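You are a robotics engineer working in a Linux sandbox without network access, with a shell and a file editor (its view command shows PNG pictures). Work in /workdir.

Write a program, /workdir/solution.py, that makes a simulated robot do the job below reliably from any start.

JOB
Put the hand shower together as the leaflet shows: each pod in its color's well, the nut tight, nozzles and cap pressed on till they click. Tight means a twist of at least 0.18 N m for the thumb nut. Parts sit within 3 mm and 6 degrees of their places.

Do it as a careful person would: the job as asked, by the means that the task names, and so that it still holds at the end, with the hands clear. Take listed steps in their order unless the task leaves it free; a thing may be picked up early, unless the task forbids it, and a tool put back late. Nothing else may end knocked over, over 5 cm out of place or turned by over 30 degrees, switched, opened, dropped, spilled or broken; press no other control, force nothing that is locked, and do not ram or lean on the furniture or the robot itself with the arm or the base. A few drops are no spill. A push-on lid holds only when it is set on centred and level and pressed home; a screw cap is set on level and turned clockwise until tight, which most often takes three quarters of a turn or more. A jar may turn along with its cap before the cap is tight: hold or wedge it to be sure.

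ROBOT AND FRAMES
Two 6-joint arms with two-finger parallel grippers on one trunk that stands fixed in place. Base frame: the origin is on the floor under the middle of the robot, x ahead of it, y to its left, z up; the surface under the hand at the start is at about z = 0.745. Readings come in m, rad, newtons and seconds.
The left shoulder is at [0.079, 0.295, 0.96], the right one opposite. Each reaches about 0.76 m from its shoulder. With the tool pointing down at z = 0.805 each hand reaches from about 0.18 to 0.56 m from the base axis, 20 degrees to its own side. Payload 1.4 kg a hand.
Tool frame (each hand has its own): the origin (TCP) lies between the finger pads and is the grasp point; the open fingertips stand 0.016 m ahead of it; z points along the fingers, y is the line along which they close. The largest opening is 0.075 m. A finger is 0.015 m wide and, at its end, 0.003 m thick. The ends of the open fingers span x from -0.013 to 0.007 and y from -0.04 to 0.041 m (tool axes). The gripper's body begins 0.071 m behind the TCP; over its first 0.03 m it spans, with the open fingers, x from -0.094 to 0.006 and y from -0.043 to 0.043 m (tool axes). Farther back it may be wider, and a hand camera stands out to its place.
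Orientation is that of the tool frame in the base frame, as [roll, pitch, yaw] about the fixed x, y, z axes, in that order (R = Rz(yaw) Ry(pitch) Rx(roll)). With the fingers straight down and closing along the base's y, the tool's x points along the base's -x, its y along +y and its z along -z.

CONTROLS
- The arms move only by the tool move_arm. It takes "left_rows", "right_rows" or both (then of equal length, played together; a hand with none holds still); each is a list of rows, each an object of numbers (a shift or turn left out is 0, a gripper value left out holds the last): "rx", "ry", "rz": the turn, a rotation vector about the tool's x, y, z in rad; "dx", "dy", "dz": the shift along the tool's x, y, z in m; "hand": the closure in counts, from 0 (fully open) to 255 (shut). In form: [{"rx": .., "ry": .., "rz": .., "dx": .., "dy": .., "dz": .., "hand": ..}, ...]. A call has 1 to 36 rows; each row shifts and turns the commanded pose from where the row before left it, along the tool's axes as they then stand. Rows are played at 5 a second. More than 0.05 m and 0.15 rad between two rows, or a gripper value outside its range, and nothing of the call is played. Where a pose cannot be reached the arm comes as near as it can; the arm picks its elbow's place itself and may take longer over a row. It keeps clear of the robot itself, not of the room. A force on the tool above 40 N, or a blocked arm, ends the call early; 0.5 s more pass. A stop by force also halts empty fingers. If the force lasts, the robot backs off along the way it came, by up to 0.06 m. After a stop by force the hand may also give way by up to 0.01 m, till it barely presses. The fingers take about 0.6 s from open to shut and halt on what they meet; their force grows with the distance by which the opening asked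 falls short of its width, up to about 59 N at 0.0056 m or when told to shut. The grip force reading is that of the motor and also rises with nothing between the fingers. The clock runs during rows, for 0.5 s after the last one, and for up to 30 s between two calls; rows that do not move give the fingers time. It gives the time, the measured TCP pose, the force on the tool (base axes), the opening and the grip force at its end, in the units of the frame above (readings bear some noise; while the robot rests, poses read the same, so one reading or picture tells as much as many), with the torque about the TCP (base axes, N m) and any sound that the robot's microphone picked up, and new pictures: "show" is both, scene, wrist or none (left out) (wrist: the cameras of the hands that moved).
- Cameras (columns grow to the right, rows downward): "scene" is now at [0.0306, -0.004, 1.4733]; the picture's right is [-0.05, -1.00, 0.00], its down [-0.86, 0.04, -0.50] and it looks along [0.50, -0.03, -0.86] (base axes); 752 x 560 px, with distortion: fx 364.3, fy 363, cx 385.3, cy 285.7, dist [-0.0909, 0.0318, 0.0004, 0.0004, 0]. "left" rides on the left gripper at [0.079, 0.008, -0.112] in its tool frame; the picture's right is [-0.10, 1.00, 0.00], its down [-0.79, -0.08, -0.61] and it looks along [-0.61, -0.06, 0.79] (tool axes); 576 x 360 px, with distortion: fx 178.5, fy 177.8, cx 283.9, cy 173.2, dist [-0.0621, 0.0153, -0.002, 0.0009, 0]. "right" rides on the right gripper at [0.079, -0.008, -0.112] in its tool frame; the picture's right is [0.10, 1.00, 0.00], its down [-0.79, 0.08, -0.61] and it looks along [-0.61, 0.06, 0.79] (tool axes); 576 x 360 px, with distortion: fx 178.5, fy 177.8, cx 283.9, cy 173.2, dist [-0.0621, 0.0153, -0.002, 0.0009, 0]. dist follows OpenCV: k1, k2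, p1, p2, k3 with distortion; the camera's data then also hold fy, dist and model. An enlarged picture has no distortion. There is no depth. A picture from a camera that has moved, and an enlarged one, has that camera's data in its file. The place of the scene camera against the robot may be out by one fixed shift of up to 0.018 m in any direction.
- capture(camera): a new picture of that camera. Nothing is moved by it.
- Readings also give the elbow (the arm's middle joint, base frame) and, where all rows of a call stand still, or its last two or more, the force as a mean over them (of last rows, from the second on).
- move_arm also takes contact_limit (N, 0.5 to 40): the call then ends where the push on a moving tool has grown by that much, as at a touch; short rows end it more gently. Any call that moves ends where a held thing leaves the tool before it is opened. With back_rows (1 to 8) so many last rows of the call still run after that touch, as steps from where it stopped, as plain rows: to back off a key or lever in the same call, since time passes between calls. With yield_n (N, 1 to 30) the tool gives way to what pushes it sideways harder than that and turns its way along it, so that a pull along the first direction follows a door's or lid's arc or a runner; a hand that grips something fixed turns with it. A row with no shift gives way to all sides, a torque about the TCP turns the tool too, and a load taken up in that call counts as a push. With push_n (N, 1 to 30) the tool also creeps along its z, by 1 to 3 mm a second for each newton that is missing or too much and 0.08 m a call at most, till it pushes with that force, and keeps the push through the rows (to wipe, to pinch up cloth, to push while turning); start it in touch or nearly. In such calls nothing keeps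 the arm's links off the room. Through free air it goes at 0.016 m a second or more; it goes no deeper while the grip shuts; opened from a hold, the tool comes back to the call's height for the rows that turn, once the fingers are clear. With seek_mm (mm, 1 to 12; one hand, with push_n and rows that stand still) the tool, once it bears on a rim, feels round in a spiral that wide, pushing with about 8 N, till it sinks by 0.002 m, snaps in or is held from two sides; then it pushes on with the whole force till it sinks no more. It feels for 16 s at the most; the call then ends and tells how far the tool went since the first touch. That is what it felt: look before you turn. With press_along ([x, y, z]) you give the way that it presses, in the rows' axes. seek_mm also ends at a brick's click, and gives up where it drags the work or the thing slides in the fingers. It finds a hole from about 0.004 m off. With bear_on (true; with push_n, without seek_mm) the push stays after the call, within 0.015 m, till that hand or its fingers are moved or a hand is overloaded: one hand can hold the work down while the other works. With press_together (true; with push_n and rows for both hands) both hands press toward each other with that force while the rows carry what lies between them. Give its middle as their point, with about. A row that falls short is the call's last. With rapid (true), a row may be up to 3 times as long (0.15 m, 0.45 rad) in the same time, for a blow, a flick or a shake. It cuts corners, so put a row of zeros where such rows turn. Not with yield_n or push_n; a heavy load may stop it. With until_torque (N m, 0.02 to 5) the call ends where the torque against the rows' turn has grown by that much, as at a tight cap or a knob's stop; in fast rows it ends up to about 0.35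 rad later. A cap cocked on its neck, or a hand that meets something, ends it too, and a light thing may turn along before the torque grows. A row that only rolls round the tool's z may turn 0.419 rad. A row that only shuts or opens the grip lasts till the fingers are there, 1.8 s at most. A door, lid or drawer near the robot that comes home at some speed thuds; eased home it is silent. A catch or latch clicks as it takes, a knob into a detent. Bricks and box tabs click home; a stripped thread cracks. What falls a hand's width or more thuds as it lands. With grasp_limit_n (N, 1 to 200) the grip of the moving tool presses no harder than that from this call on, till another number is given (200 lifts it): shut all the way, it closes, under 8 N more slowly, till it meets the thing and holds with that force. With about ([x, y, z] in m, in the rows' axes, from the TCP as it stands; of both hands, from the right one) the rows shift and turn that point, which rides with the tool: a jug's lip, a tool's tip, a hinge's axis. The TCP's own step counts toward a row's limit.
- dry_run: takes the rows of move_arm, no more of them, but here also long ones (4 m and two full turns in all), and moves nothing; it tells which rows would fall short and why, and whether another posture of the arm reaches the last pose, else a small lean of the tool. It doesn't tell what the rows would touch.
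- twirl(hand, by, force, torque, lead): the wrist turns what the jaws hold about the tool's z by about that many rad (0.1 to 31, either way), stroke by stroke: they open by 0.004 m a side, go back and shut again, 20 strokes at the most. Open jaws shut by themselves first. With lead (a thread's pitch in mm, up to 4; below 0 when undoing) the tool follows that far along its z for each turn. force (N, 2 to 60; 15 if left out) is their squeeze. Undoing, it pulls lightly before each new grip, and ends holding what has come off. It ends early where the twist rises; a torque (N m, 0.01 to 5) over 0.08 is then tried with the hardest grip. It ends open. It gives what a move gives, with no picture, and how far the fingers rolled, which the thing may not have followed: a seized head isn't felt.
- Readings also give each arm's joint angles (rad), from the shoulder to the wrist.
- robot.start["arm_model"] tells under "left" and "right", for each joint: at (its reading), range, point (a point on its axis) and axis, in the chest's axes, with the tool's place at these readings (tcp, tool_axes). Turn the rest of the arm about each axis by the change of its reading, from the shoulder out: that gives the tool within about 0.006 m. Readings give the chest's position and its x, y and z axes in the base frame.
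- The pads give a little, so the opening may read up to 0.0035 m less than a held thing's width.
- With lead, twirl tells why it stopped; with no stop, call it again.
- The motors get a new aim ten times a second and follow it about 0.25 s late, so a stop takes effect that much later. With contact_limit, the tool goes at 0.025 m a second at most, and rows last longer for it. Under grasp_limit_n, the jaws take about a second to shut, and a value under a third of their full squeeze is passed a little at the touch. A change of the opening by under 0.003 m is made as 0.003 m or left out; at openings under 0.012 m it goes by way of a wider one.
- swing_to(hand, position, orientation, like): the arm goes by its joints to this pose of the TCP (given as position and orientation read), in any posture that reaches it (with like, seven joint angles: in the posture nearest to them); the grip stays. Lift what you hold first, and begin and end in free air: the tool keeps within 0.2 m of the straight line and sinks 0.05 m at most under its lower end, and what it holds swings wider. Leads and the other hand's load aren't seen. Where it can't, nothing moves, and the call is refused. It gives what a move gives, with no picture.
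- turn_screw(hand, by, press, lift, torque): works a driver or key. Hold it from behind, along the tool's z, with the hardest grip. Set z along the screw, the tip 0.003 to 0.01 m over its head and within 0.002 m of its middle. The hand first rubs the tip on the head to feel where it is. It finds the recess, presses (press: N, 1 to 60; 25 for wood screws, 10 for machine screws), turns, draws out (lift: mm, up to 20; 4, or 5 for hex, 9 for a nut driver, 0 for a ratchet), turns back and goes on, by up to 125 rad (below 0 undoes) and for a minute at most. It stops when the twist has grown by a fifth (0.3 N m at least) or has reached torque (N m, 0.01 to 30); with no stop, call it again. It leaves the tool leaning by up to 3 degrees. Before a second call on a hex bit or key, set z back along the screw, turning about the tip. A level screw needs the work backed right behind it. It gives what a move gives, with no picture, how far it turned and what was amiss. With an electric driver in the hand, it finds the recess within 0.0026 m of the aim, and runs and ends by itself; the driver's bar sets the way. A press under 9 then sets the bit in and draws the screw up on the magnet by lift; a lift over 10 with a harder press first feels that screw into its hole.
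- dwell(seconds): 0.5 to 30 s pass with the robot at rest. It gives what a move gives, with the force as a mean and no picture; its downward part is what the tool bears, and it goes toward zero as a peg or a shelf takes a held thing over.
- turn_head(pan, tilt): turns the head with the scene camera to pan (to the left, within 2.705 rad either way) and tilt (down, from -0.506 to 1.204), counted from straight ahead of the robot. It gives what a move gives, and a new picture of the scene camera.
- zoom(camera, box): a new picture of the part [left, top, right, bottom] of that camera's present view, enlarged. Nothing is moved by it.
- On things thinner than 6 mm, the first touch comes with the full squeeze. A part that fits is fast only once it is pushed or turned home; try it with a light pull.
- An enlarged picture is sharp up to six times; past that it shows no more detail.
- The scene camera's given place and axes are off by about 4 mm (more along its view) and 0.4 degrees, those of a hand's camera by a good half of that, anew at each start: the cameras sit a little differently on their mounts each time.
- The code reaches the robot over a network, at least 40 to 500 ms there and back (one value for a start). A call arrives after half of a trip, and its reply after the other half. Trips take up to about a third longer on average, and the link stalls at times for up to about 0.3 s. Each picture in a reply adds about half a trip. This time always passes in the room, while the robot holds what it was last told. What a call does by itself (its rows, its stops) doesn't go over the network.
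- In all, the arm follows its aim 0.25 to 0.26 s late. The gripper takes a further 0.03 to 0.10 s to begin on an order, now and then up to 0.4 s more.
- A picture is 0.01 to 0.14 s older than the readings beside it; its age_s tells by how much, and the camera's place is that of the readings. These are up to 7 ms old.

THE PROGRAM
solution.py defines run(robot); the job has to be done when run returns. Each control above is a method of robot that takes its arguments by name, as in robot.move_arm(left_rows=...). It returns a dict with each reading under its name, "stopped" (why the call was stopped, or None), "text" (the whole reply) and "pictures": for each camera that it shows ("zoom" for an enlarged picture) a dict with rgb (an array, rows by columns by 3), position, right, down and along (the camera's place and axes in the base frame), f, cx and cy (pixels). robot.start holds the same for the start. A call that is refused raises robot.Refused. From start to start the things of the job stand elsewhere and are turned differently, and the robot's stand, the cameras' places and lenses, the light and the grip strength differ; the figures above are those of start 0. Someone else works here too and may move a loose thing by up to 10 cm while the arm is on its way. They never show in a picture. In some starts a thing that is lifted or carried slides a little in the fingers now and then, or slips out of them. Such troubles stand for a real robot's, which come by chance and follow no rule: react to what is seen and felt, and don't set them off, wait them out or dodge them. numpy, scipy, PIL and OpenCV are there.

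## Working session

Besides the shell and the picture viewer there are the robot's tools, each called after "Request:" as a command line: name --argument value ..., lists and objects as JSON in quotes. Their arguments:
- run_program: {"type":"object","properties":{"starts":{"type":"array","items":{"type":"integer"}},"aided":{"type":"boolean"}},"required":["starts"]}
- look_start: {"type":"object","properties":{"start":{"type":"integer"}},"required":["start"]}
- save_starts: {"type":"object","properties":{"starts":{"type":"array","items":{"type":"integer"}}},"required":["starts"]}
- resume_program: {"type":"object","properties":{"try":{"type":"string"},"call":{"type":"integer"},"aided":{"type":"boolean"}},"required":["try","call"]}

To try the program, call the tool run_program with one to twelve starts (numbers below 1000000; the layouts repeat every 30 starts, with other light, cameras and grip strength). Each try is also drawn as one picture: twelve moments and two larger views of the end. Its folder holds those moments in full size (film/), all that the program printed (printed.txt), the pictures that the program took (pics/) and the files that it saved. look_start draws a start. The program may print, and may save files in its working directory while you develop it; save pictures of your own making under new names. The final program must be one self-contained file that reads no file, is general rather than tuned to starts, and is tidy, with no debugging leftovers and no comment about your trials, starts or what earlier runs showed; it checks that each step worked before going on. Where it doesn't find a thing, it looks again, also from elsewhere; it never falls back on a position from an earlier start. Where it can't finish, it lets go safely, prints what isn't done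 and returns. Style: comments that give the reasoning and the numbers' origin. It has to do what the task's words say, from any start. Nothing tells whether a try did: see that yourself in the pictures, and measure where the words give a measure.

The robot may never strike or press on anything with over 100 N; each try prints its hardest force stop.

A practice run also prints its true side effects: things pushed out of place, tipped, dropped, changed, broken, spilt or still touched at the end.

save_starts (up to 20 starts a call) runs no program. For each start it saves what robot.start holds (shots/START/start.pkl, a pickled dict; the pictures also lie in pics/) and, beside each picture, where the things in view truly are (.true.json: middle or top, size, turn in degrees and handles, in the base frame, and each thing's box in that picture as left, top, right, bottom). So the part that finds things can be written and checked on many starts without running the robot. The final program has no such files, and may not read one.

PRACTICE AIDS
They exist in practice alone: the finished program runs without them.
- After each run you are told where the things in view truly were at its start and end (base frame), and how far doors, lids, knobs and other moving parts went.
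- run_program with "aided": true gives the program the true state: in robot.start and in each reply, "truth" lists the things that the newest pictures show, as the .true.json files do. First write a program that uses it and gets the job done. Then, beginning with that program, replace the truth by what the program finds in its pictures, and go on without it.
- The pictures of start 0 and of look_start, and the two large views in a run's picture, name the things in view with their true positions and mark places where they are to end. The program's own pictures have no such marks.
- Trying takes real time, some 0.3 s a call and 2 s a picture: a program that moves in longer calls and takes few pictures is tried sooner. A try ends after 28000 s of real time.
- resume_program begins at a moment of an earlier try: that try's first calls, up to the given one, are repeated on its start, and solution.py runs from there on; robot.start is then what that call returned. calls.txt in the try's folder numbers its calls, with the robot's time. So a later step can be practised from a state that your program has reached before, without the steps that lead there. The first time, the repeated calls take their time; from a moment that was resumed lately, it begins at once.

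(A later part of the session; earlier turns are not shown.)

```bash
cd /workdir && wc -l parts/* && cat parts/10_base.py parts/20_shapes.py
```

```text
    94 parts/10_base.py
   291 parts/20_shapes.py
   192 parts/30_vision.py
   152 parts/35_overview.py
   181 parts/40_arm.py
   272 parts/50_hand.py
    35 parts/60_table.py
   180 parts/70_plan.py
   247 parts/80_job.py
   349 parts/90_steps.py
  1993 total
"""Assemble the hand shower with two soft, sticky arms."""
import contextlib
import itertools
from dataclasses import dataclass

import cv2
import numpy as np
from scipy.spatial import ConvexHull
from scipy.spatial.transform import Rotation

MM = 1e-3
DEG = np.pi / 180
UP = np.array([0.0, 0.0, 1.0])
TABLE = 0.745                         # height of the table top, from the task
DOWN = np.diag([-1.0, 1.0, -1.0])     # tool axes with the fingers straight down
ROUND = np.arange(24) * 15 * DEG      # the yaws tried where a yaw is free or unknown


class Trouble(Exception):
    """A step did not work; it may be tried again after a fresh look."""


class Stopped(Trouble):
    """The robot ended a move early."""


class Tipped(Exception):
    """A part lies another way up than was thought, so the step has to be planned anew."""


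class Hopeless(Exception):
    """The job cannot be finished."""


# ---------------------------------------------------------------- rigid motions

def turn(vector):
    return Rotation.from_rotvec(vector).as_matrix()


def turn_vector(matrix):
    return Rotation.from_matrix(matrix).as_rotvec()


def frame(place=(0, 0, 0), axes=np.eye(3)):
    pose = np.eye(4)
    pose[:3, :3], pose[:3, 3] = axes, place
    return pose


def inverse(pose):
    return frame(-pose[:3, :3].T @ pose[:3, 3], pose[:3, :3].T)


def apply(pose, points):
    return np.asarray(points) @ pose[:3, :3].T + pose[:3, 3]


def shifted(poses, shift):
    poses = np.array(poses)
    poses[..., :3, 3] += shift
    return poses


def nudged(pose, x):
    """A pose shifted by x[:3] and turned about its origin by x[3:], both in its parent's axes."""
    return frame(pose[:3, 3] + x[:3], turn(x[3:]) @ pose[:3, :3])


def standing(xy, yaw=0.0, height=0.0):
    """Pose of an upright thing whose foot is `height` above the table."""
    return frame((xy[0], xy[1], TABLE + height), turn(UP * yaw))


def ray(angle):
    return np.array([np.cos(angle), np.sin(angle)])


def bearing(vector):
    return float(np.arctan2(vector[1], vector[0]))


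def wrap(angle, period=2 * np.pi):
    return (angle + period / 2) % period - period / 2


def lean(pose):
    """Angle between a pose's z axis and the vertical."""
    return float(np.arccos(np.clip(pose[2, 2], -1, 1)))


def norm(vector):
    return float(np.linalg.norm(vector))


# ---------------------------------------------------------------- the parts' shapes

class Shape:
    """Edges that a camera can see on a thing, and the solids that hide edges.

    Given in mm, z up from the thing's foot. tubes: (x, y, inner r, outer r, z0, z1);
    circles: (x, y, r, z); lines: two ends; rods, whose outlines are edges: two ends (x, y, z, r).
    """

    def __init__(self, tubes=(), circles=(), rods=(), lines=()):
        self.tubes = np.array(tubes, float).reshape(-1, 6)
        self.circles = np.array(circles, float).reshape(-1, 4)
        self.rods = np.array(rods, float).reshape(-1, 2, 4)
        self.lines = np.array(lines, float).reshape(-1, 2, 3)

    def __add__(self, other):
        return Shape(*(np.concatenate([getattr(self, field), getattr(other, field)])
                       for field in ('tubes', 'circles', 'rods', 'lines')))

    def moved(self, x, y, z, yaw=0.0):
        shape = Shape() + self
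        for field in vars(shape).values():
            field[..., :2] = field[..., :2] @ turn(UP * yaw)[:2, :2].T + (x, y)
        shape.tubes[:, 4:] += z
        shape.circles[:, 3] += z
        shape.rods[..., 2] += z
        shape.lines[..., 2] += z
        return shape

    def rim(self):
        """Radius and height of the highest of the wide circles."""
        wide = self.circles[self.circles[:, 2] > 0.95 * self.circles[:, 2].max()]
        return wide[wide[:, 3].argmax(), 2:]

    def skin(self):
        """Points (m) round the tubes' rims."""
        return np.array([(*((x, y) + outer * ray(angle)), z) for x, y, _, outer, *ends in self.tubes
                         for angle in np.linspace(0, 2 * np.pi, 4 + int(outer / 3), endpoint=False)
                         for z in ends]) * MM

    def edges(self, eye):
        """Points (m) and directions along the edges that are in sight from `eye`."""
        points, directions = [], []
        for x, y, radius, z in self.circles:
            count = int(np.clip(6 * radius, 10, 170))
            round_ = ray(np.arange(count) * 2 * np.pi / count).T
            points.append(np.c_[(x, y) + radius * round_, np.full(count, z)])
            directions.append(np.c_[-round_[:, 1], round_[:, 0], np.zeros(count)])
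        lines = list(self.lines)
        for rod in self.rods:
            ends, radii = rod[:, :3], rod[:, 3:]
            axis = (ends[1] - ends[0]) / norm(ends[1] - ends[0])
            side = np.cross(axis, eye / MM - ends[0])
            if norm(side) > 1.2 * radii.max():
                forward = radii.mean() / norm(side)
                side /= norm(side)
                for aside in np.sqrt(1 - forward ** 2) * np.array([1, -1]):
                    lines.append(ends + radii * (forward * np.cross(side, axis) + aside * side))
        for start, end in lines:
            count = max(2, int(norm(end - start) / 1.6))
            points.append(start + (np.arange(count)[:, None] + 0.5) / count * (end - start))
            directions.append(np.tile((end - start) / norm(end - start), (count, 1)))
        points, directions = np.vstack(points) * MM, np.vstack(directions)
        seen = ~self.hides(eye, points)
        return points[seen], directions[seen]

    def hides(self, eye, points, grow=-0.2):
        """Which points lie behind a solid; it is shrunk a little so as not to hide its own edges."""
        points, sight = points / MM, (eye - points) / MM
        rise = np.where(np.abs(sight[:, 2]) < 1e-6, 1e-6, sight[:, 2])
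        flat = sight[:, :2]
        hidden = np.zeros(len(points), bool)
        for x, y, inner, outer, z0, z1 in self.tubes:
            ends = (np.array([[z0 - grow], [z1 + grow]]) - points[:, 2]) / rise
            enter, leave = np.maximum(ends.min(0), 0), np.minimum(ends.max(0), 1)
            offset = points[:, :2] - (x, y)
            nearest = -(offset * flat).sum(1) / ((flat * flat).sum(1) + 1e-9)
            along = np.array([np.clip(nearest, enter, np.maximum(enter, leave)), enter, leave])
            radius = np.linalg.norm(offset + along[..., None] * flat, axis=2)
            hidden |= (leave > enter) & (radius[0] < outer + grow) & (radius.max(0) > inner - grow)
        return hidden


def wall(radius, z0, z1):
    return [((0, 0, z0, radius), (0, 0, z1, radius))]


def square(half, z):
    corners = [(half, half, z), (-half, half, z), (-half, -half, z), (half, -half, z)]
    return [(corners[i - 1], corners[i]) for i in range(4)]


# Sizes in mm, measured by fitting these shapes to enlarged pictures of the parts.
# The body's x axis runs along its handle.
FLOOR, WELL_TOP, RIM, POST_TOP, ROD_TOP = 6.0, 12.5, 22.0, 64.0, 76.0
WELLS = [28 * ray(angle * DEG) for angle in (90, 210, 330)]
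HOLES = [35 * ray(angle * DEG) for angle in (0, 90, 180, 270)]

BODY = Shape(
    tubes=[(0, 0, 50.3, 54.75, 0, RIM), (0, 0, 0, 54.75, 0, FLOOR), (0, 0, 0, 4.2, 0, POST_TOP),
           (0, 0, 0, 3, 0, ROD_TOP - 1)] + [(x, y, 14.7, 17.1, FLOOR, WELL_TOP) for x, y in WELLS]
    + [(x, 0, 0, 9.5, 0, 22) for x in range(65, 200, 16)],
    circles=[(0, 0, 54.75, RIM), (0, 0, 51, RIM), (0, 0, 50, FLOOR), (0, 0, 54.75, 3.4),
             (0, 0, 2, ROD_TOP)]
    + [(x, y, r, z) for x, y in WELLS
       for r, z in ((17.1, WELL_TOP), (15.55, WELL_TOP), (17.1, FLOOR), (14.4, FLOOR))],
    rods=wall(3, POST_TOP, ROD_TOP - 2) + [((95, 0, 10.5, 11.5), (185, 0, 10.5, 11.5))],
    lines=square(4, POST_TOP)
    + [((x, y, FLOOR), (x, y, POST_TOP)) for x in (-4, 4) for y in (-4, 4)])
POD = Shape(tubes=[(0, 0, 0, 14, 0, 26)], circles=[(0, 0, 14, 26), (0, 0, 14, 1.2)],
            rods=wall(14, 1.2, 26))
RING = Shape(tubes=[(0, 0, 45.5, 55, 5, 19), (0, 0, 45.5, 49.5, 0, 19)],
             circles=[(0, 0, 55, 19), (0, 0, 45.5, 19), (0, 0, 55, 5), (0, 0, 45.5, 0)],
             rods=wall(55, 5, 19))
SPREADER = Shape(tubes=[(0, 0, 6.2, 44.5, 0, 3), (0, 0, 6.2, 9.6, 0, 17)],
                 circles=[(0, 0, 44.5, 3), (0, 0, 9.6, 17), (0, 0, 6.2, 17), (0, 0, 9.6, 3)],
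                 rods=wall(9.6, 3, 17))
ROTOR = Shape(tubes=[(0, 0, 10.4, 23.6, 0, 13)],
              circles=[(0, 0, 23.6, 13), (0, 0, 13.6, 13), (0, 0, 10.4, 13), (0, 0, 23.6, 0),
                       (0, 0, 10.4, 0)],
              rods=wall(23.6, 0, 13))
FACE = Shape(tubes=[(0, 0, 0, 55, 0, 17), (0, 0, 0, 54, 0, 18), (0, 0, 0, 13, 0, 29.5)],
             circles=[(0, 0, 54, 18), (0, 0, 55, 0), (0, 0, 13, 29.5), (0, 0, 13, 18)]
             + [(x, y, 9, 18) for x, y in HOLES],
             rods=wall(55, 0, 17), lines=square(4.25, 29.5))
NUT = Shape(tubes=[(0, 0, 0, 13.3, 0, 12), (0, 0, 0, 8, 0, 18)],
            circles=[(0, 0, 13.3, 12), (0, 0, 12.3, 0), (0, 0, 8, 18), (0, 0, 8, 12),
                     (0, 0, 3.3, 18), (0, 0, 3.3, 0)],
            rods=wall(13.3, 0.7, 12) + wall(8, 12, 18))
NOZZLE = Shape(tubes=[(0, 0, 0, 11, 5.7, 15.6), (0, 0, 0, 8, 0.9, 15.6), (0, 0, 0, 7, 0, 16.6),
                      (0, 0, 0, 10, 5.7, 16.6)],
               circles=[(0, 0, 11, 15.6), (0, 0, 11, 5.7), (0, 0, 10, 16.6), (0, 0, 8, 5.7),
                        (0, 0, 7, 0)],
               rods=wall(11, 5.7, 15.6) + wall(8, 0.9, 5.7))
CAP = Shape(tubes=[(0, 0, 0, 12.5, 0, 11.5), (0, 0, 0, 7, 0, 14.5)],
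            circles=[(0, 0, 12.5, 11.5), (0, 0, 12.5, 0), (0, 0, 9.6, 0)], rods=wall(12.5, 0, 11.5))


@dataclass(frozen=True)
class Kind:
    """What is known of a sort of part; lengths in mm."""
    name: str
    shape: Shape
    colour: tuple        # of its top, as red, green and blue over those of the table beside it
    radius: float        # of its footprint
    height: float
    width: float         # between the pads
    tip: float           # height of the fingertips above its foot when it is gripped
    seat: float = 0.0    # height of its foot above the table once it is fitted
    entries: tuple = ()  # heights above the seat at which it passes into something narrow
    offset: float = 0.0  # from its axis to where it is gripped
    symmetry: int = 0    # in how many yaws it looks the same; 0 if it is round
    clicks: bool = False
    rests: tuple = ()    # angles (degrees) from upright at which it can come to rest after a fall
    pattern: str = ''    # the end that is not plain, where its outline does not tell the ends apart

    @property
    def waist(self):
        """The point on its axis by which it is gripped when it has fallen over."""
        return UP * max(self.shape.tubes[0, 4:].mean(), 8) * MM

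    def resting(self, tilt):
        """Its pose when it has tipped toward x by `tilt`, with its waist over the origin."""
        axes = turn((0, tilt, 0))
        lowest = (self.shape.tubes[:, 4:] * np.cos(tilt) - self.shape.tubes[:, 3:4] * np.sin(tilt)).min()
        return frame((-axes[0] @ self.waist, 0, -lowest * MM), axes)


WHITE, BLACK, CHROME = (1.45,) * 3, (0.42,) * 3, ()     # chrome mirrors whatever is about
ORANGE, BLUE, YELLOW = (1.4, 0.87, 0.5), (0.38, 0.58, 1.05), (1.45, 1.3, 0.57)
RED, TEAL = (0.9, 0.33, 0.3), (0.41, 1.02, 1.0)

SHOWER = Kind('body', BODY, CHROME, 55, ROD_TOP, 8, 30, symmetry=1)
PODS = [Kind(name, POD, colour, 14, 26, 28, 13, FLOOR, (WELL_TOP - FLOOR,), rests=(90, 180),
             pattern='top')
        for name, colour in (('white pod', WHITE), ('black pod', BLACK), ('orange pod', ORANGE))]
SPACER = Kind('spacer ring', RING, BLUE, 55, 19, 9.5, 8, RIM - 5, (5,), offset=50.25)
PLATE = Kind('spreader plate', SPREADER, YELLOW, 44.5, 17, 19.2, 7, 32, (POST_TOP - 32,))
WHEEL = Kind('rotor', ROTOR, RED, 23.6, 13, 47.2, 4.5, 35, (14,))
FRONT = Kind('face plate', FACE, CHROME, 55, 29.5, 26, 21.5, 36, (26, 14), symmetry=4)
THUMB = Kind('thumb nut', NUT, BLACK, 13.6, 18, 26.6, 3.5, 65.7, (10.3,), rests=(90, 131, 180))
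SPRAY = Kind('nozzle', NOZZLE, TEAL, 11, 17, 22, 9, 48, (6,), clicks=True, rests=(61, 92, 180))
COVER = Kind('cap', CAP, WHITE, 12.5, 15, 25, 4, 77.5, (6,), clicks=True, rests=(90, 180),
             pattern='foot')
ORDER = [*PODS, SPACER, PLATE, WHEEL, FRONT, THUMB, *[SPRAY] * 4, COVER]     # as on the leaflet


class Part:
    """A loose part, or the body with all that is fitted to it: where and how it rests."""

    def __init__(self, kind, xy, yaw=0.0, tilt=0, shape=None):
        self.kind, self.xy, self.yaw = kind, np.array(xy, float), yaw
        self.tilt = tilt         # degrees from upright, toward its yaw
        self.shape = shape or kind.shape
        self.doubt = 5 * MM      # of its place

    def corrected(self, x):
        """Its pose if it is off by x[:2] and turned by x[2]."""
        return standing(self.xy + x[:2], self.yaw + x[2]) @ self.kind.resting(self.tilt * DEG)

    @property
    def pose(self):
        return self.corrected(np.zeros(3))

    def stances(self):
        """The part in all the ways in which it may have come to rest here."""
        return [Part(self.kind, self.xy, yaw, tilt) for tilt in (0, *self.kind.rests)
                for yaw in (ROUND if tilt % 180 else (0,))]

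    def tubes(self):
        """Its solids as upright tubes: x, y, inner and outer radius, top (m, base frame)."""
        tubes = self.shape.tubes * MM
        tops = apply(standing(self.xy, self.yaw), tubes[:, [0, 1, 5]])
        return np.c_[tops[:, :2], tubes[:, 2:4], tops[:, 2]]


@dataclass(eq=False)
class Seat:
    """A part's place in the body: x, y and the height of its foot (mm), and its yaw there."""
    kind: Kind
    xy: np.ndarray
    height: float
    twist: float = 0.0

    def pose(self, body, height=None):
        """The part's pose there, or at another height (m) above the table."""
        height = self.height * MM if height is None else height
        return body.pose @ frame((*self.xy * MM, height), turn(UP * self.twist))


def assembled(seats):
    return sum((seat.kind.shape.moved(*seat.xy, seat.height, seat.twist) for seat in seats), BODY)


class Fingers:
    """The two fingers at a given opening, in the tool frame (mm).

    Each is a triangular plate, 3 mm thick at its tip. The outline was triangulated from the
    hand camera at several openings. Rows: z, x of the edge toward the camera, x of the far
    edge, thickness.
    """
    SECTIONS = np.array([(15.5, 6.5, 5, 2.5), (12, 6.8, -2.5, 3), (-14, 8.3, -28, 7),
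                         (-45, 10, -58, 17), (-66, 11, -94, 25)])

    def __init__(self, opening):
        self.half = opening / MM / 2

    def corners(self, side, sections=SECTIONS):
        return np.array([(x, side * (self.half + y), z) for z, near, far, thick in sections
                         for x in (near, far) for y in (0, thick)]) * MM

    def pieces(self):
        """Corner points of convex pieces; the last is the gripper's body (from the task)."""
        body = np.array(list(itertools.product((-94, 10), (-62, 62), (-66, -100)))) * MM
        return [self.corners(side, self.SECTIONS[rows]) for side in (1, -1)
                for rows in (slice(0, 3), slice(2, 5))] + [body]

    def hides(self, eye, points):
        hidden = np.zeros(len(points), bool)
        for piece in self.pieces():
            planes = ConvexHull(piece).equations
            outside = points @ planes[:, :3].T + planes[:, 3]
            rate = (eye - points) @ planes[:, :3].T
            crossing = -outside / np.where(np.abs(rate) < 1e-9, 1e-9, rate)
            enter = np.where(rate < 0, crossing, 0).max(1).clip(0)
            hidden |= enter < np.where(rate >= 0, crossing, 1).min(1).clip(max=1)
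        return hidden

    def outline(self):
        """The edges by which the open fingers stand out against the table."""
        lines = []
        for side in (1, -1):
            outer = [(near, side * (self.half + thick), z) for z, near, _, thick in self.SECTIONS]
            inner = [(far, side * self.half, z) for z, _, far, _ in self.SECTIONS]
            end = (outer[0][0], side * (self.half + 0.4), outer[0][2])
            lines += [(outer[0], outer[2]), (outer[2], outer[3]), (outer[0], end), (end, inner[1]),
                      (inner[1], inner[2])]
        return Shape(lines=lines)

    def skin(self, camera):
        """Points over the hand's underside, the camera's housing included, for clearances."""
        z = np.r_[15.5, 12, np.arange(6, -67, -8)]
        near, far, thick = (np.interp(-z, -self.SECTIONS[:, 0], self.SECTIONS[:, i])
                            for i in (1, 2, 3))
        points = [np.c_[near + share * (far - near), side * (self.half + out * thick), z]
                  for side in (1, -1) for share in (0, 0.33, 0.67, 1) for out in (0, 1)]
        points.append([(x, y, -68) for x in np.linspace(-94, 6, 6) for y in np.linspace(-43, 43, 5)])
        housing = np.array(list(itertools.product((-13, 0, 13), (-13, 0, 13), (-26, 0)))) * MM
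        return np.vstack([np.vstack(points) * MM, apply(camera, housing)])
```

```bash
cd /workdir && cat parts/30_vision.py parts/35_overview.py
```

```text
# ---------------------------------------------------------------- fitting shapes to pictures

@dataclass
class Match:
    """Result of a fit: the unknowns, their covariance, and the share of edges that were found."""
    x: np.ndarray
    cov: np.ndarray
    quality: float
    pose: np.ndarray     # of the shape, in the camera's frame


class Lens:
    """A camera's place (as given) and its projection."""

    def __init__(self, data):
        axes = np.c_[data['right'], data['down'], data['along']]
        self.pose = frame(data['position'], Rotation.from_matrix(axes).as_matrix())
        self.focal = np.array([data['f'], data.get('fy', data['f'])])
        self.centre = np.array([data['cx'], data['cy']])
        self.bend = np.array(data.get('dist', np.zeros(5)))[:2]
        self.size = np.array(data['rgb'].shape[1::-1])

    def project(self, points):
        """Pixels of points given in the camera's frame."""
        flat = points[..., :2] / np.maximum(points[..., 2:], 0.01)
        spread = np.minimum((flat * flat).sum(-1, keepdims=True), 4)
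        return self.centre + flat * self.focal * (1 + spread * (self.bend[0] + self.bend[1] * spread))

    def inside(self, pixels, border=3):
        return ((pixels > border) & (pixels < self.size - 1 - border)).all(-1)

    def box(self, points):
        """Zoom box round points (camera frame): the picture's shape, six times at the most."""
        pixels = self.project(points)
        low, high = pixels.min(0), pixels.max(0)
        size = self.size * np.clip(((high - low) / self.size).max(), 1 / 6, 0.98)
        corner = np.clip((low + high - size) / 2, 0, self.size - size)
        return [float(value) for value in (*corner, *(corner + size))]


class Picture(Lens):
    """A picture with its edge maps."""

    def __init__(self, data):
        super().__init__(data)
        self.rgb = np.asarray(data['rgb'], np.float32)
        smooth = cv2.GaussianBlur(self.rgb, (0, 0), 1.0)
        self.slopes = [cv2.Sobel(smooth, cv2.CV_32F, 1 - axis, axis, scale=1 / 8) for axis in (0, 1)]
        xx, yy, xy = ((self.slopes[a] * self.slopes[b]).sum(2) for a, b in ((0, 0), (1, 1), (0, 1)))
        # Most pixels show flat surfaces, so the typical slope measures the grain.
        self.faint = max(1.5, 2.2 * float(np.sqrt(np.percentile(xx + yy, 40))))
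        # Edge direction as a doubled angle; its length saturates at 1 for clear edges.
        self.grain = np.dstack([xx - yy, 2 * xy]) / (xx + yy + (1.5 * self.faint) ** 2)[..., None]

    @staticmethod
    def sample(image, pixels):
        pixels = pixels.astype(np.float32).reshape(len(pixels), -1, 2)
        return cv2.remap(image, pixels[..., 0], pixels[..., 1], cv2.INTER_LINEAR,
                         borderMode=cv2.BORDER_REPLICATE)

    def tint(self, pose, radii, height):
        """The typical colour on level circles (mm) round a pose given in the camera's frame."""
        circle = ray(np.arange(24) * np.pi / 12).T
        points = np.array([(*radius * point, height) for radius in radii for point in circle]) * MM
        return np.median(self.sample(self.rgb, self.project(apply(pose, points)))[:, 0], axis=0) + 5

    def busyness(self, pose, height):
        """The share of the spokes on a small part's end (mm) that cross a sharp edge."""
        spokes = np.array([[(*radius * ray(angle), height) for radius in np.arange(6.5, 10, 0.2)]
                           for angle in np.arange(72) * 5 * DEG]) * MM
        pixels = self.project(apply(pose, spokes))
        slopes = np.dstack([self.sample(slope, pixels) for slope in self.slopes])
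        shading = np.dstack([self.sample(cv2.GaussianBlur(slope, (0, 0), 4), pixels) for slope in self.slopes])
        sharp = np.linalg.norm(slopes, axis=2) - np.linalg.norm(shading, axis=2)
        return np.mean(sharp.max(1) > 1.2 * self.faint)

    def trace(self, pose, points, directions):
        """Pixels of edge points and the edges' normals in the picture."""
        pixels = self.project(apply(pose, points))
        tangent = self.project(apply(pose, points + 0.1 * MM * directions)) - pixels
        tangent /= np.linalg.norm(tangent, axis=1, keepdims=True) + 1e-12
        return pixels, np.c_[tangent[:, 1], -tangent[:, 0]]

    def shifts(self, pixels, normals, reach, blind, count):
        """The shifts of up to `reach` pixels under which most edges line up, with their scores."""
        doubled = np.c_[normals[:, 0] ** 2 - normals[:, 1] ** 2, 2 * normals[:, 0] * normals[:, 1]]
        cells = np.round(pixels).astype(int)
        low, high = cells.min(0), cells.max(0) + 1
        template = np.zeros((high[1] - low[1], high[0] - low[0], 2), np.float32)
        np.add.at(template, (cells[:, 1] - low[1], cells[:, 0] - low[0]), doubled / len(cells))
        first, last = np.maximum(low - reach, 0), np.minimum(high + reach, self.size)
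        part = np.s_[first[1]:last[1], first[0]:last[0]]
        border = np.c_[first - low + reach, high + reach - last]
        window = np.pad(self.grain[part] * (1 - blind[part][..., None]), (*border[::-1], (0, 0)))
        score = cv2.GaussianBlur(cv2.matchTemplate(window, template, cv2.TM_CCORR), (0, 0), 1.0)
        rows, columns = np.nonzero(score >= cv2.dilate(score, np.ones((7, 7))))
        best = np.argsort(-score[rows, columns])[:count]
        return [(score[rows[i], columns[i]], np.array([columns[i], rows[i]]) - reach) for i in best]

    def nearest_edges(self, pixels, normals, reach):
        """Offset along each normal to the likeliest edge within `reach`, and its clearness (0..1)."""
        steps = np.arange(-reach - 0.5, reach + 0.6, 0.5)
        line = pixels[:, None] + steps[:, None] * normals[:, None]
        across, down = (self.sample(slope, line) for slope in self.slopes)
        nx, ny = normals[:, 0, None, None], normals[:, 1, None, None]
        slope = np.linalg.norm(across * nx + down * ny, axis=2)
        askew = np.linalg.norm(across * ny - down * nx, axis=2)
        clear = slope ** 2 / (slope ** 2 + 3 * askew ** 2 + self.faint ** 2)
        peak = (slope[:, 1:-1] >= slope[:, :-2]) & (slope[:, 1:-1] > slope[:, 2:])
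        merit = peak * (clear * slope ** 0.25 * np.exp(-(steps / reach) ** 2))[:, 1:-1]
        row, best = np.arange(len(pixels)), merit.argmax(1) + 1
        before, top, after = slope[row, best - 1], slope[row, best], slope[row, best + 1]
        between = 0.25 * (before - after) / np.minimum(before - 2 * top + after, -1e-6)
        return steps[best] + between.clip(-0.5, 0.5), clear[row, best] * (merit.max(1) > 0)

    def fit(self, shape, pose_of, cov, hidden=None, blind=None, starts=3, hops=()):
        """Fit a shape to the picture.

        pose_of(x) is the shape's pose in the camera's frame for the unknowns x, which are
        expected near 0 with covariance `cov`. hidden(pose, points) tells which edge points other
        things cover; `blind` marks pixels whose edges belong to other things. The fit is begun
        from the best `starts` places of a coarse search, and again at `hops` from its result.
        """
        prior = np.linalg.inv(cov)
        sigma = np.sqrt(np.diag(cov))
        blind = np.zeros(self.size[::-1], np.float32) if blind is None else blind

        def edges(x, border=3):
            pose = pose_of(x)
            points, directions = shape.edges(inverse(pose)[:3, 3])
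            pixels, normals = self.trace(pose, points, directions)
            keep = self.inside(pixels, border)
            if hidden is not None:
                keep &= ~hidden(pose, points)
            return points[keep], pixels[keep], normals[keep]

        def motion(x, points):
            """How the pixels move with each unknown: points x 2 x unknowns."""
            here = self.project(apply(pose_of(x), points))
            return np.dstack([self.project(apply(pose_of(x + step), points)) - here
                              for step in np.diag(sigma * 0.01)]) / (sigma * 0.01)

        def refine(x):
            for reach in (5, 3.5, 2.5, 2):
                points, pixels, normals = edges(x)
                if len(points) < 12:
                    return Match(x, cov, 0.0, pose_of(x))
                offset, clear = self.nearest_edges(pixels, normals, reach)
                usable = self.sample(blind, pixels + offset[:, None] * normals)[:, 0] < 0.5
                rates = np.einsum('pk,pku->pu', normals, motion(x, points))
                step = np.zeros(len(x))
                for _ in range(4):
                    miss = offset - rates @ step
                    # Neighbouring edge points err alike, so each counts as if good to 1.3 px only.
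                    weight = usable * clear / (1 + (miss / (0.35 * reach)) ** 2) ** 2 / 1.3 ** 2
                    normal = prior + (rates.T * weight) @ rates
                    step = np.linalg.solve(normal, (rates.T * weight) @ offset - prior @ x)
                x = x + step
            found = (usable * clear * np.exp(-(miss / 1.2) ** 2)).sum()
            return Match(x, np.linalg.inv(normal), found / max(usable.sum(), 12), pose_of(x))

        def merit(match):
            return match.quality - 0.003 * match.x @ prior @ match.x

        zero = np.zeros(len(cov))
        points, pixels, normals = edges(zero)
        if len(points) < 12:
            return Match(zero, cov, 0.0, pose_of(zero))
        # Coarse search: over shifts in the picture, at several distances from the camera.
        middle = points.mean(0, keepdims=True)
        moves = motion(zero, middle)[0]
        depth = np.array([norm(apply(pose_of(step), middle)) - norm(apply(pose_of(zero), middle))
                          for step in np.diag(sigma * 0.01)]) / (sigma * 0.01)
        view = np.vstack([moves, depth])
        spread = view @ cov @ view.T
        gain = cov @ view.T @ np.linalg.inv(spread)
        reach = int(np.clip(3.5 * np.sqrt(np.linalg.eigvalsh(spread[:2, :2]).max()), 4, 130))
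        depth_step = 3.0 * norm(apply(pose_of(zero), middle)) / np.ptp(pixels, axis=0).max() * 1.5
        layers = int(min(12, round(2.5 * np.sqrt(spread[2, 2]) / depth_step)))
        guesses = []
        for distance in depth_step * np.arange(-layers, layers + 1):
            _, pixels, normals = edges(gain @ (0, 0, distance))
            if len(pixels) >= 12:
                for score, shift in self.shifts(pixels, normals, reach, blind, starts):
                    guess = gain @ (*shift, distance)
                    guesses.append((score - 0.004 * guess @ prior @ guess, guess))
        guesses.sort(key=lambda item: -item[0])
        best = max((refine(guess) for _, guess in guesses[:starts]), key=merit)
        return max([best] + [refine(best.x + hop) for hop in hops], key=merit)


# ---------------------------------------------------------------- finding things on the table

class Overview(Picture):
    """Pictures taken from one place, redrawn as if the camera looked straight down.

    A pixel is a millimetre of the table, and level circles are round wherever they lie.
    """
    NEAR_RIGHT, FAR_LEFT = np.array([0.15, -0.7]), np.array([0.95, 0.7])     # beyond all reach

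    def __init__(self, shots, correction=np.eye(4)):
        lenses = [Lens(shot) for shot in shots]
        self.eye = (correction @ lenses[0].pose)[:3, 3]
        rows, columns = np.round((self.FAR_LEFT - self.NEAR_RIGHT) / MM).astype(int)
        ground = self.place(np.dstack(np.meshgrid(np.arange(columns), np.arange(rows))))
        ground = np.dstack([ground, np.full((rows, columns), TABLE)])
        rgb, cover = np.zeros((rows, columns, 3), np.float32), np.zeros((rows, columns, 1), np.float32)
        for shot, lens in zip(shots, lenses):
            pixels = lens.project(apply(inverse(correction @ lens.pose), ground)).astype(np.float32)
            weight = np.minimum(pixels, lens.size - 1 - pixels).min(2, keepdims=True).clip(0, 10)
            rgb += weight * cv2.remap(shot['rgb'], pixels, None, cv2.INTER_LINEAR)
            cover += weight
        cy, cx = (self.FAR_LEFT - self.eye[:2]) / MM
        super().__init__(dict(rgb=rgb / np.maximum(cover, 1e-6), position=self.eye, cx=cx, cy=cy,
                              right=(0, -1, 0), down=(-1, 0, 0), along=(0, 0, -1),
                              f=(self.eye[2] - TABLE) / MM))

    def place(self, pixels):
        """The places (x, y) on the table that these pixels show."""
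        return self.FAR_LEFT - np.asarray(pixels)[..., ::-1] * MM

    def rounds(self, shape, count):
        """The places where a shape's widest circles are likeliest to lie."""
        score = 0
        for _, _, radius, height in shape.circles[shape.circles[:, 2] > 0.9 * shape.rim()[0]]:
            # What is above the table seems larger, and farther from the spot under the camera.
            scale = 1 / (1 - height * MM / (self.eye[2] - TABLE))
            x, y = np.meshgrid(*[np.arange(-int(scale * radius) - 4, int(scale * radius) + 5)] * 2)
            band = np.exp(-((np.hypot(x, y) - scale * radius) / (1 + radius / 50)) ** 2)
            doubled = ray(2 * np.arctan2(y, x)) * band / band.sum()
            seen = sum(cv2.filter2D(self.grain[..., i], -1, doubled[i]) for i in (0, 1))
            score += cv2.warpAffine(seen, np.c_[np.eye(2) / scale, self.centre * (1 - 1 / scale)],
                                    tuple(self.size))
        rows, columns = np.nonzero((score >= cv2.dilate(score, np.ones((13, 13)))) & (score > 0.15))
        best = np.argsort(-score[rows, columns])[:count]
        return self.place(np.c_[columns[best], rows[best]])

    def best_yaw(self, part):
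        """The yaw at which most of the picture's edges run along a part's."""
        edges = part.shape.edges(UP)

        def agreement(yaw):
            pixels, normals = self.trace(inverse(self.pose) @ standing(part.xy, yaw), *edges)
            return self.nearest_edges(pixels, normals, 2)[1].sum()

        return max(np.arange(0, 360 / part.kind.symmetry, 2.5) * DEG, key=agreement)

    def has_colour(self, part):
        """Whether a part's top has its kind's colour; the table beside it takes out the light's."""
        if part.kind.colour is CHROME:
            return True
        pose, (radius, height) = inverse(self.pose) @ standing(part.xy), part.kind.shape.rim()
        seen = (self.tint(pose, (radius / 2, radius - 3, radius - 1.5), height)
                / self.tint(pose, (radius + 16, radius + 22), height / 2))
        due = np.array(part.kind.colour)
        vivid = norm(due / due.mean() - 1)
        # Glare pales a colour by up to a half. Brightness varies more; it only tells greys apart.
        return (norm(seen / seen.mean() - due / due.mean()) < 0.15 + 0.5 * vivid
                and (vivid > 0.1 or np.log(seen.mean()) / np.log(due.mean()) > 0.3))

    def rate(self, part, doubt):
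        """Fit a part: corrects its place, and gives the share of its edges that are found."""
        def pose_of(x):
            # The camera's height is not exact either: things seem nearer or farther than they are.
            farther = x[3] * (np.r_[part.xy, TABLE] - self.eye)
            return inverse(self.pose) @ shifted(part.corrected(x), farther)

        match = self.fit(part.shape, pose_of, np.diag([doubt, doubt, 4 * DEG, 0.012]) ** 2, starts=1)
        part.xy, part.yaw = part.xy + match.x[:2], part.yaw + match.x[2]
        return match.quality * self.has_colour(part)

    def candidates(self, kind, shape):
        """Places at which the picture has a kind's round outline and colour, as upright parts."""
        for xy in self.rounds(shape, 8 if kind.radius > 20 else 40):
            part = Part(kind, xy, shape=shape)
            if self.has_colour(part):
                if kind.symmetry:
                    part.yaw = self.best_yaw(part)
                yield part

    def find(self, kinds, body_shape):
        """The body and parts of these kinds; of two that claim one place the better fit wins."""
        wanted, found = [SHOWER, *kinds], []

        def is_new(part):
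            return part.kind in wanted and all(norm(part.xy - other.xy) / MM > other.kind.radius + 4
                                               for other in found)

        def accept(claims, least):
            # Large parts go first, because small circles are found on them too.
            for quality, part in sorted(claims, key=lambda claim: (claim[1].kind.radius < 20, -claim[0])):
                if quality > least and is_new(part):
                    wanted.remove(part.kind)
                    found.append(part)

        candidates = [part for kind in dict.fromkeys(wanted)
                      for part in self.candidates(kind, body_shape if kind is SHOWER else kind.shape)]
        claims = [(self.rate(part, 1.5 * MM), part) for part in candidates]
        accept([claim for claim in claims if not claim[1].kind.rests], 0.36)
        accept(claims, 0.55)
        # What is still missing may have fallen over.
        accept([(self.rate(stance, 3 * MM), stance) for part in candidates if is_new(part)
                for stance in part.stances()], 0.36)
        return found

    def ground(self, parts):
        """A map of the distance to the table's edge, and tubes for the unknown things on it."""
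        def disc(radius):
            return cv2.getStructuringElement(cv2.MORPH_ELLIPSE, (2 * radius + 1,) * 2)

        # Bare table is smooth: soft shadows and grain stay under 2 % from pixel to pixel.
        sharp, soft = (cv2.GaussianBlur(self.rgb, (0, 0), blur) + 20 for blur in (1.2, 3))
        rough = (np.abs(sharp / soft - 1).max(2) > 0.02).astype(np.uint8)
        count, patch = cv2.connectedComponents(1 - cv2.dilate(rough, disc(3)))
        places = self.place(np.dstack(np.meshgrid(*map(np.arange, self.size))))
        ahead = (np.abs(places - (0.48, 0)) < (0.1, 0.3)).all(2)
        table = np.bincount(patch[ahead], minlength=count) > 3000
        table[0] = False
        bare = cv2.dilate(table[patch].astype(np.uint8), disc(6))
        top = cv2.fillConvexPoly(np.zeros_like(bare), cv2.convexHull(cv2.findNonZero(bare)), 1)
        unknown = top * (1 - bare)
        for part in parts:
            for x, y, _, radius, height in part.tubes():
                skin = [(*(x, y) + (radius + 12 * MM) * ray(angle), z)
                        for angle in np.arange(12) * np.pi / 6 for z in (TABLE, height)]
                outline = self.project(apply(inverse(self.pose), skin)).astype(np.int32)
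                cv2.fillConvexPoly(unknown, cv2.convexHull(outline), 0)
        depth = cv2.distanceTransform(cv2.morphologyEx(unknown, cv2.MORPH_OPEN, disc(8)), cv2.DIST_L2, 5)
        # Their heights are not seen. They are taken to rise as steeply as the leaflet, to its height.
        cells = np.s_[::16, ::16]
        inside = depth[cells] > 3
        tops = TABLE + np.minimum(0.04 + 2.5 * depth[cells][inside] * MM, 0.27)
        others = np.c_[places[cells][inside], np.tile((0, 10 * MM), (len(tops), 1)), tops]
        return cv2.distanceTransform(top, cv2.DIST_L2, 5) * MM, others

    def well_colours(self, body):
        """The kind of pod that belongs in each of the body's wells."""
        poses = [inverse(self.pose) @ body.pose @ frame((*well * MM, 0)) for well in WELLS]
        seen = np.log([self.tint(pose, (15.8, 16.4), WELL_TOP) for pose in poses])
        return min(itertools.permutations(PODS),
                   key=lambda pods: np.var(seen - np.log([pod.colour for pod in pods]), axis=0).sum())
```

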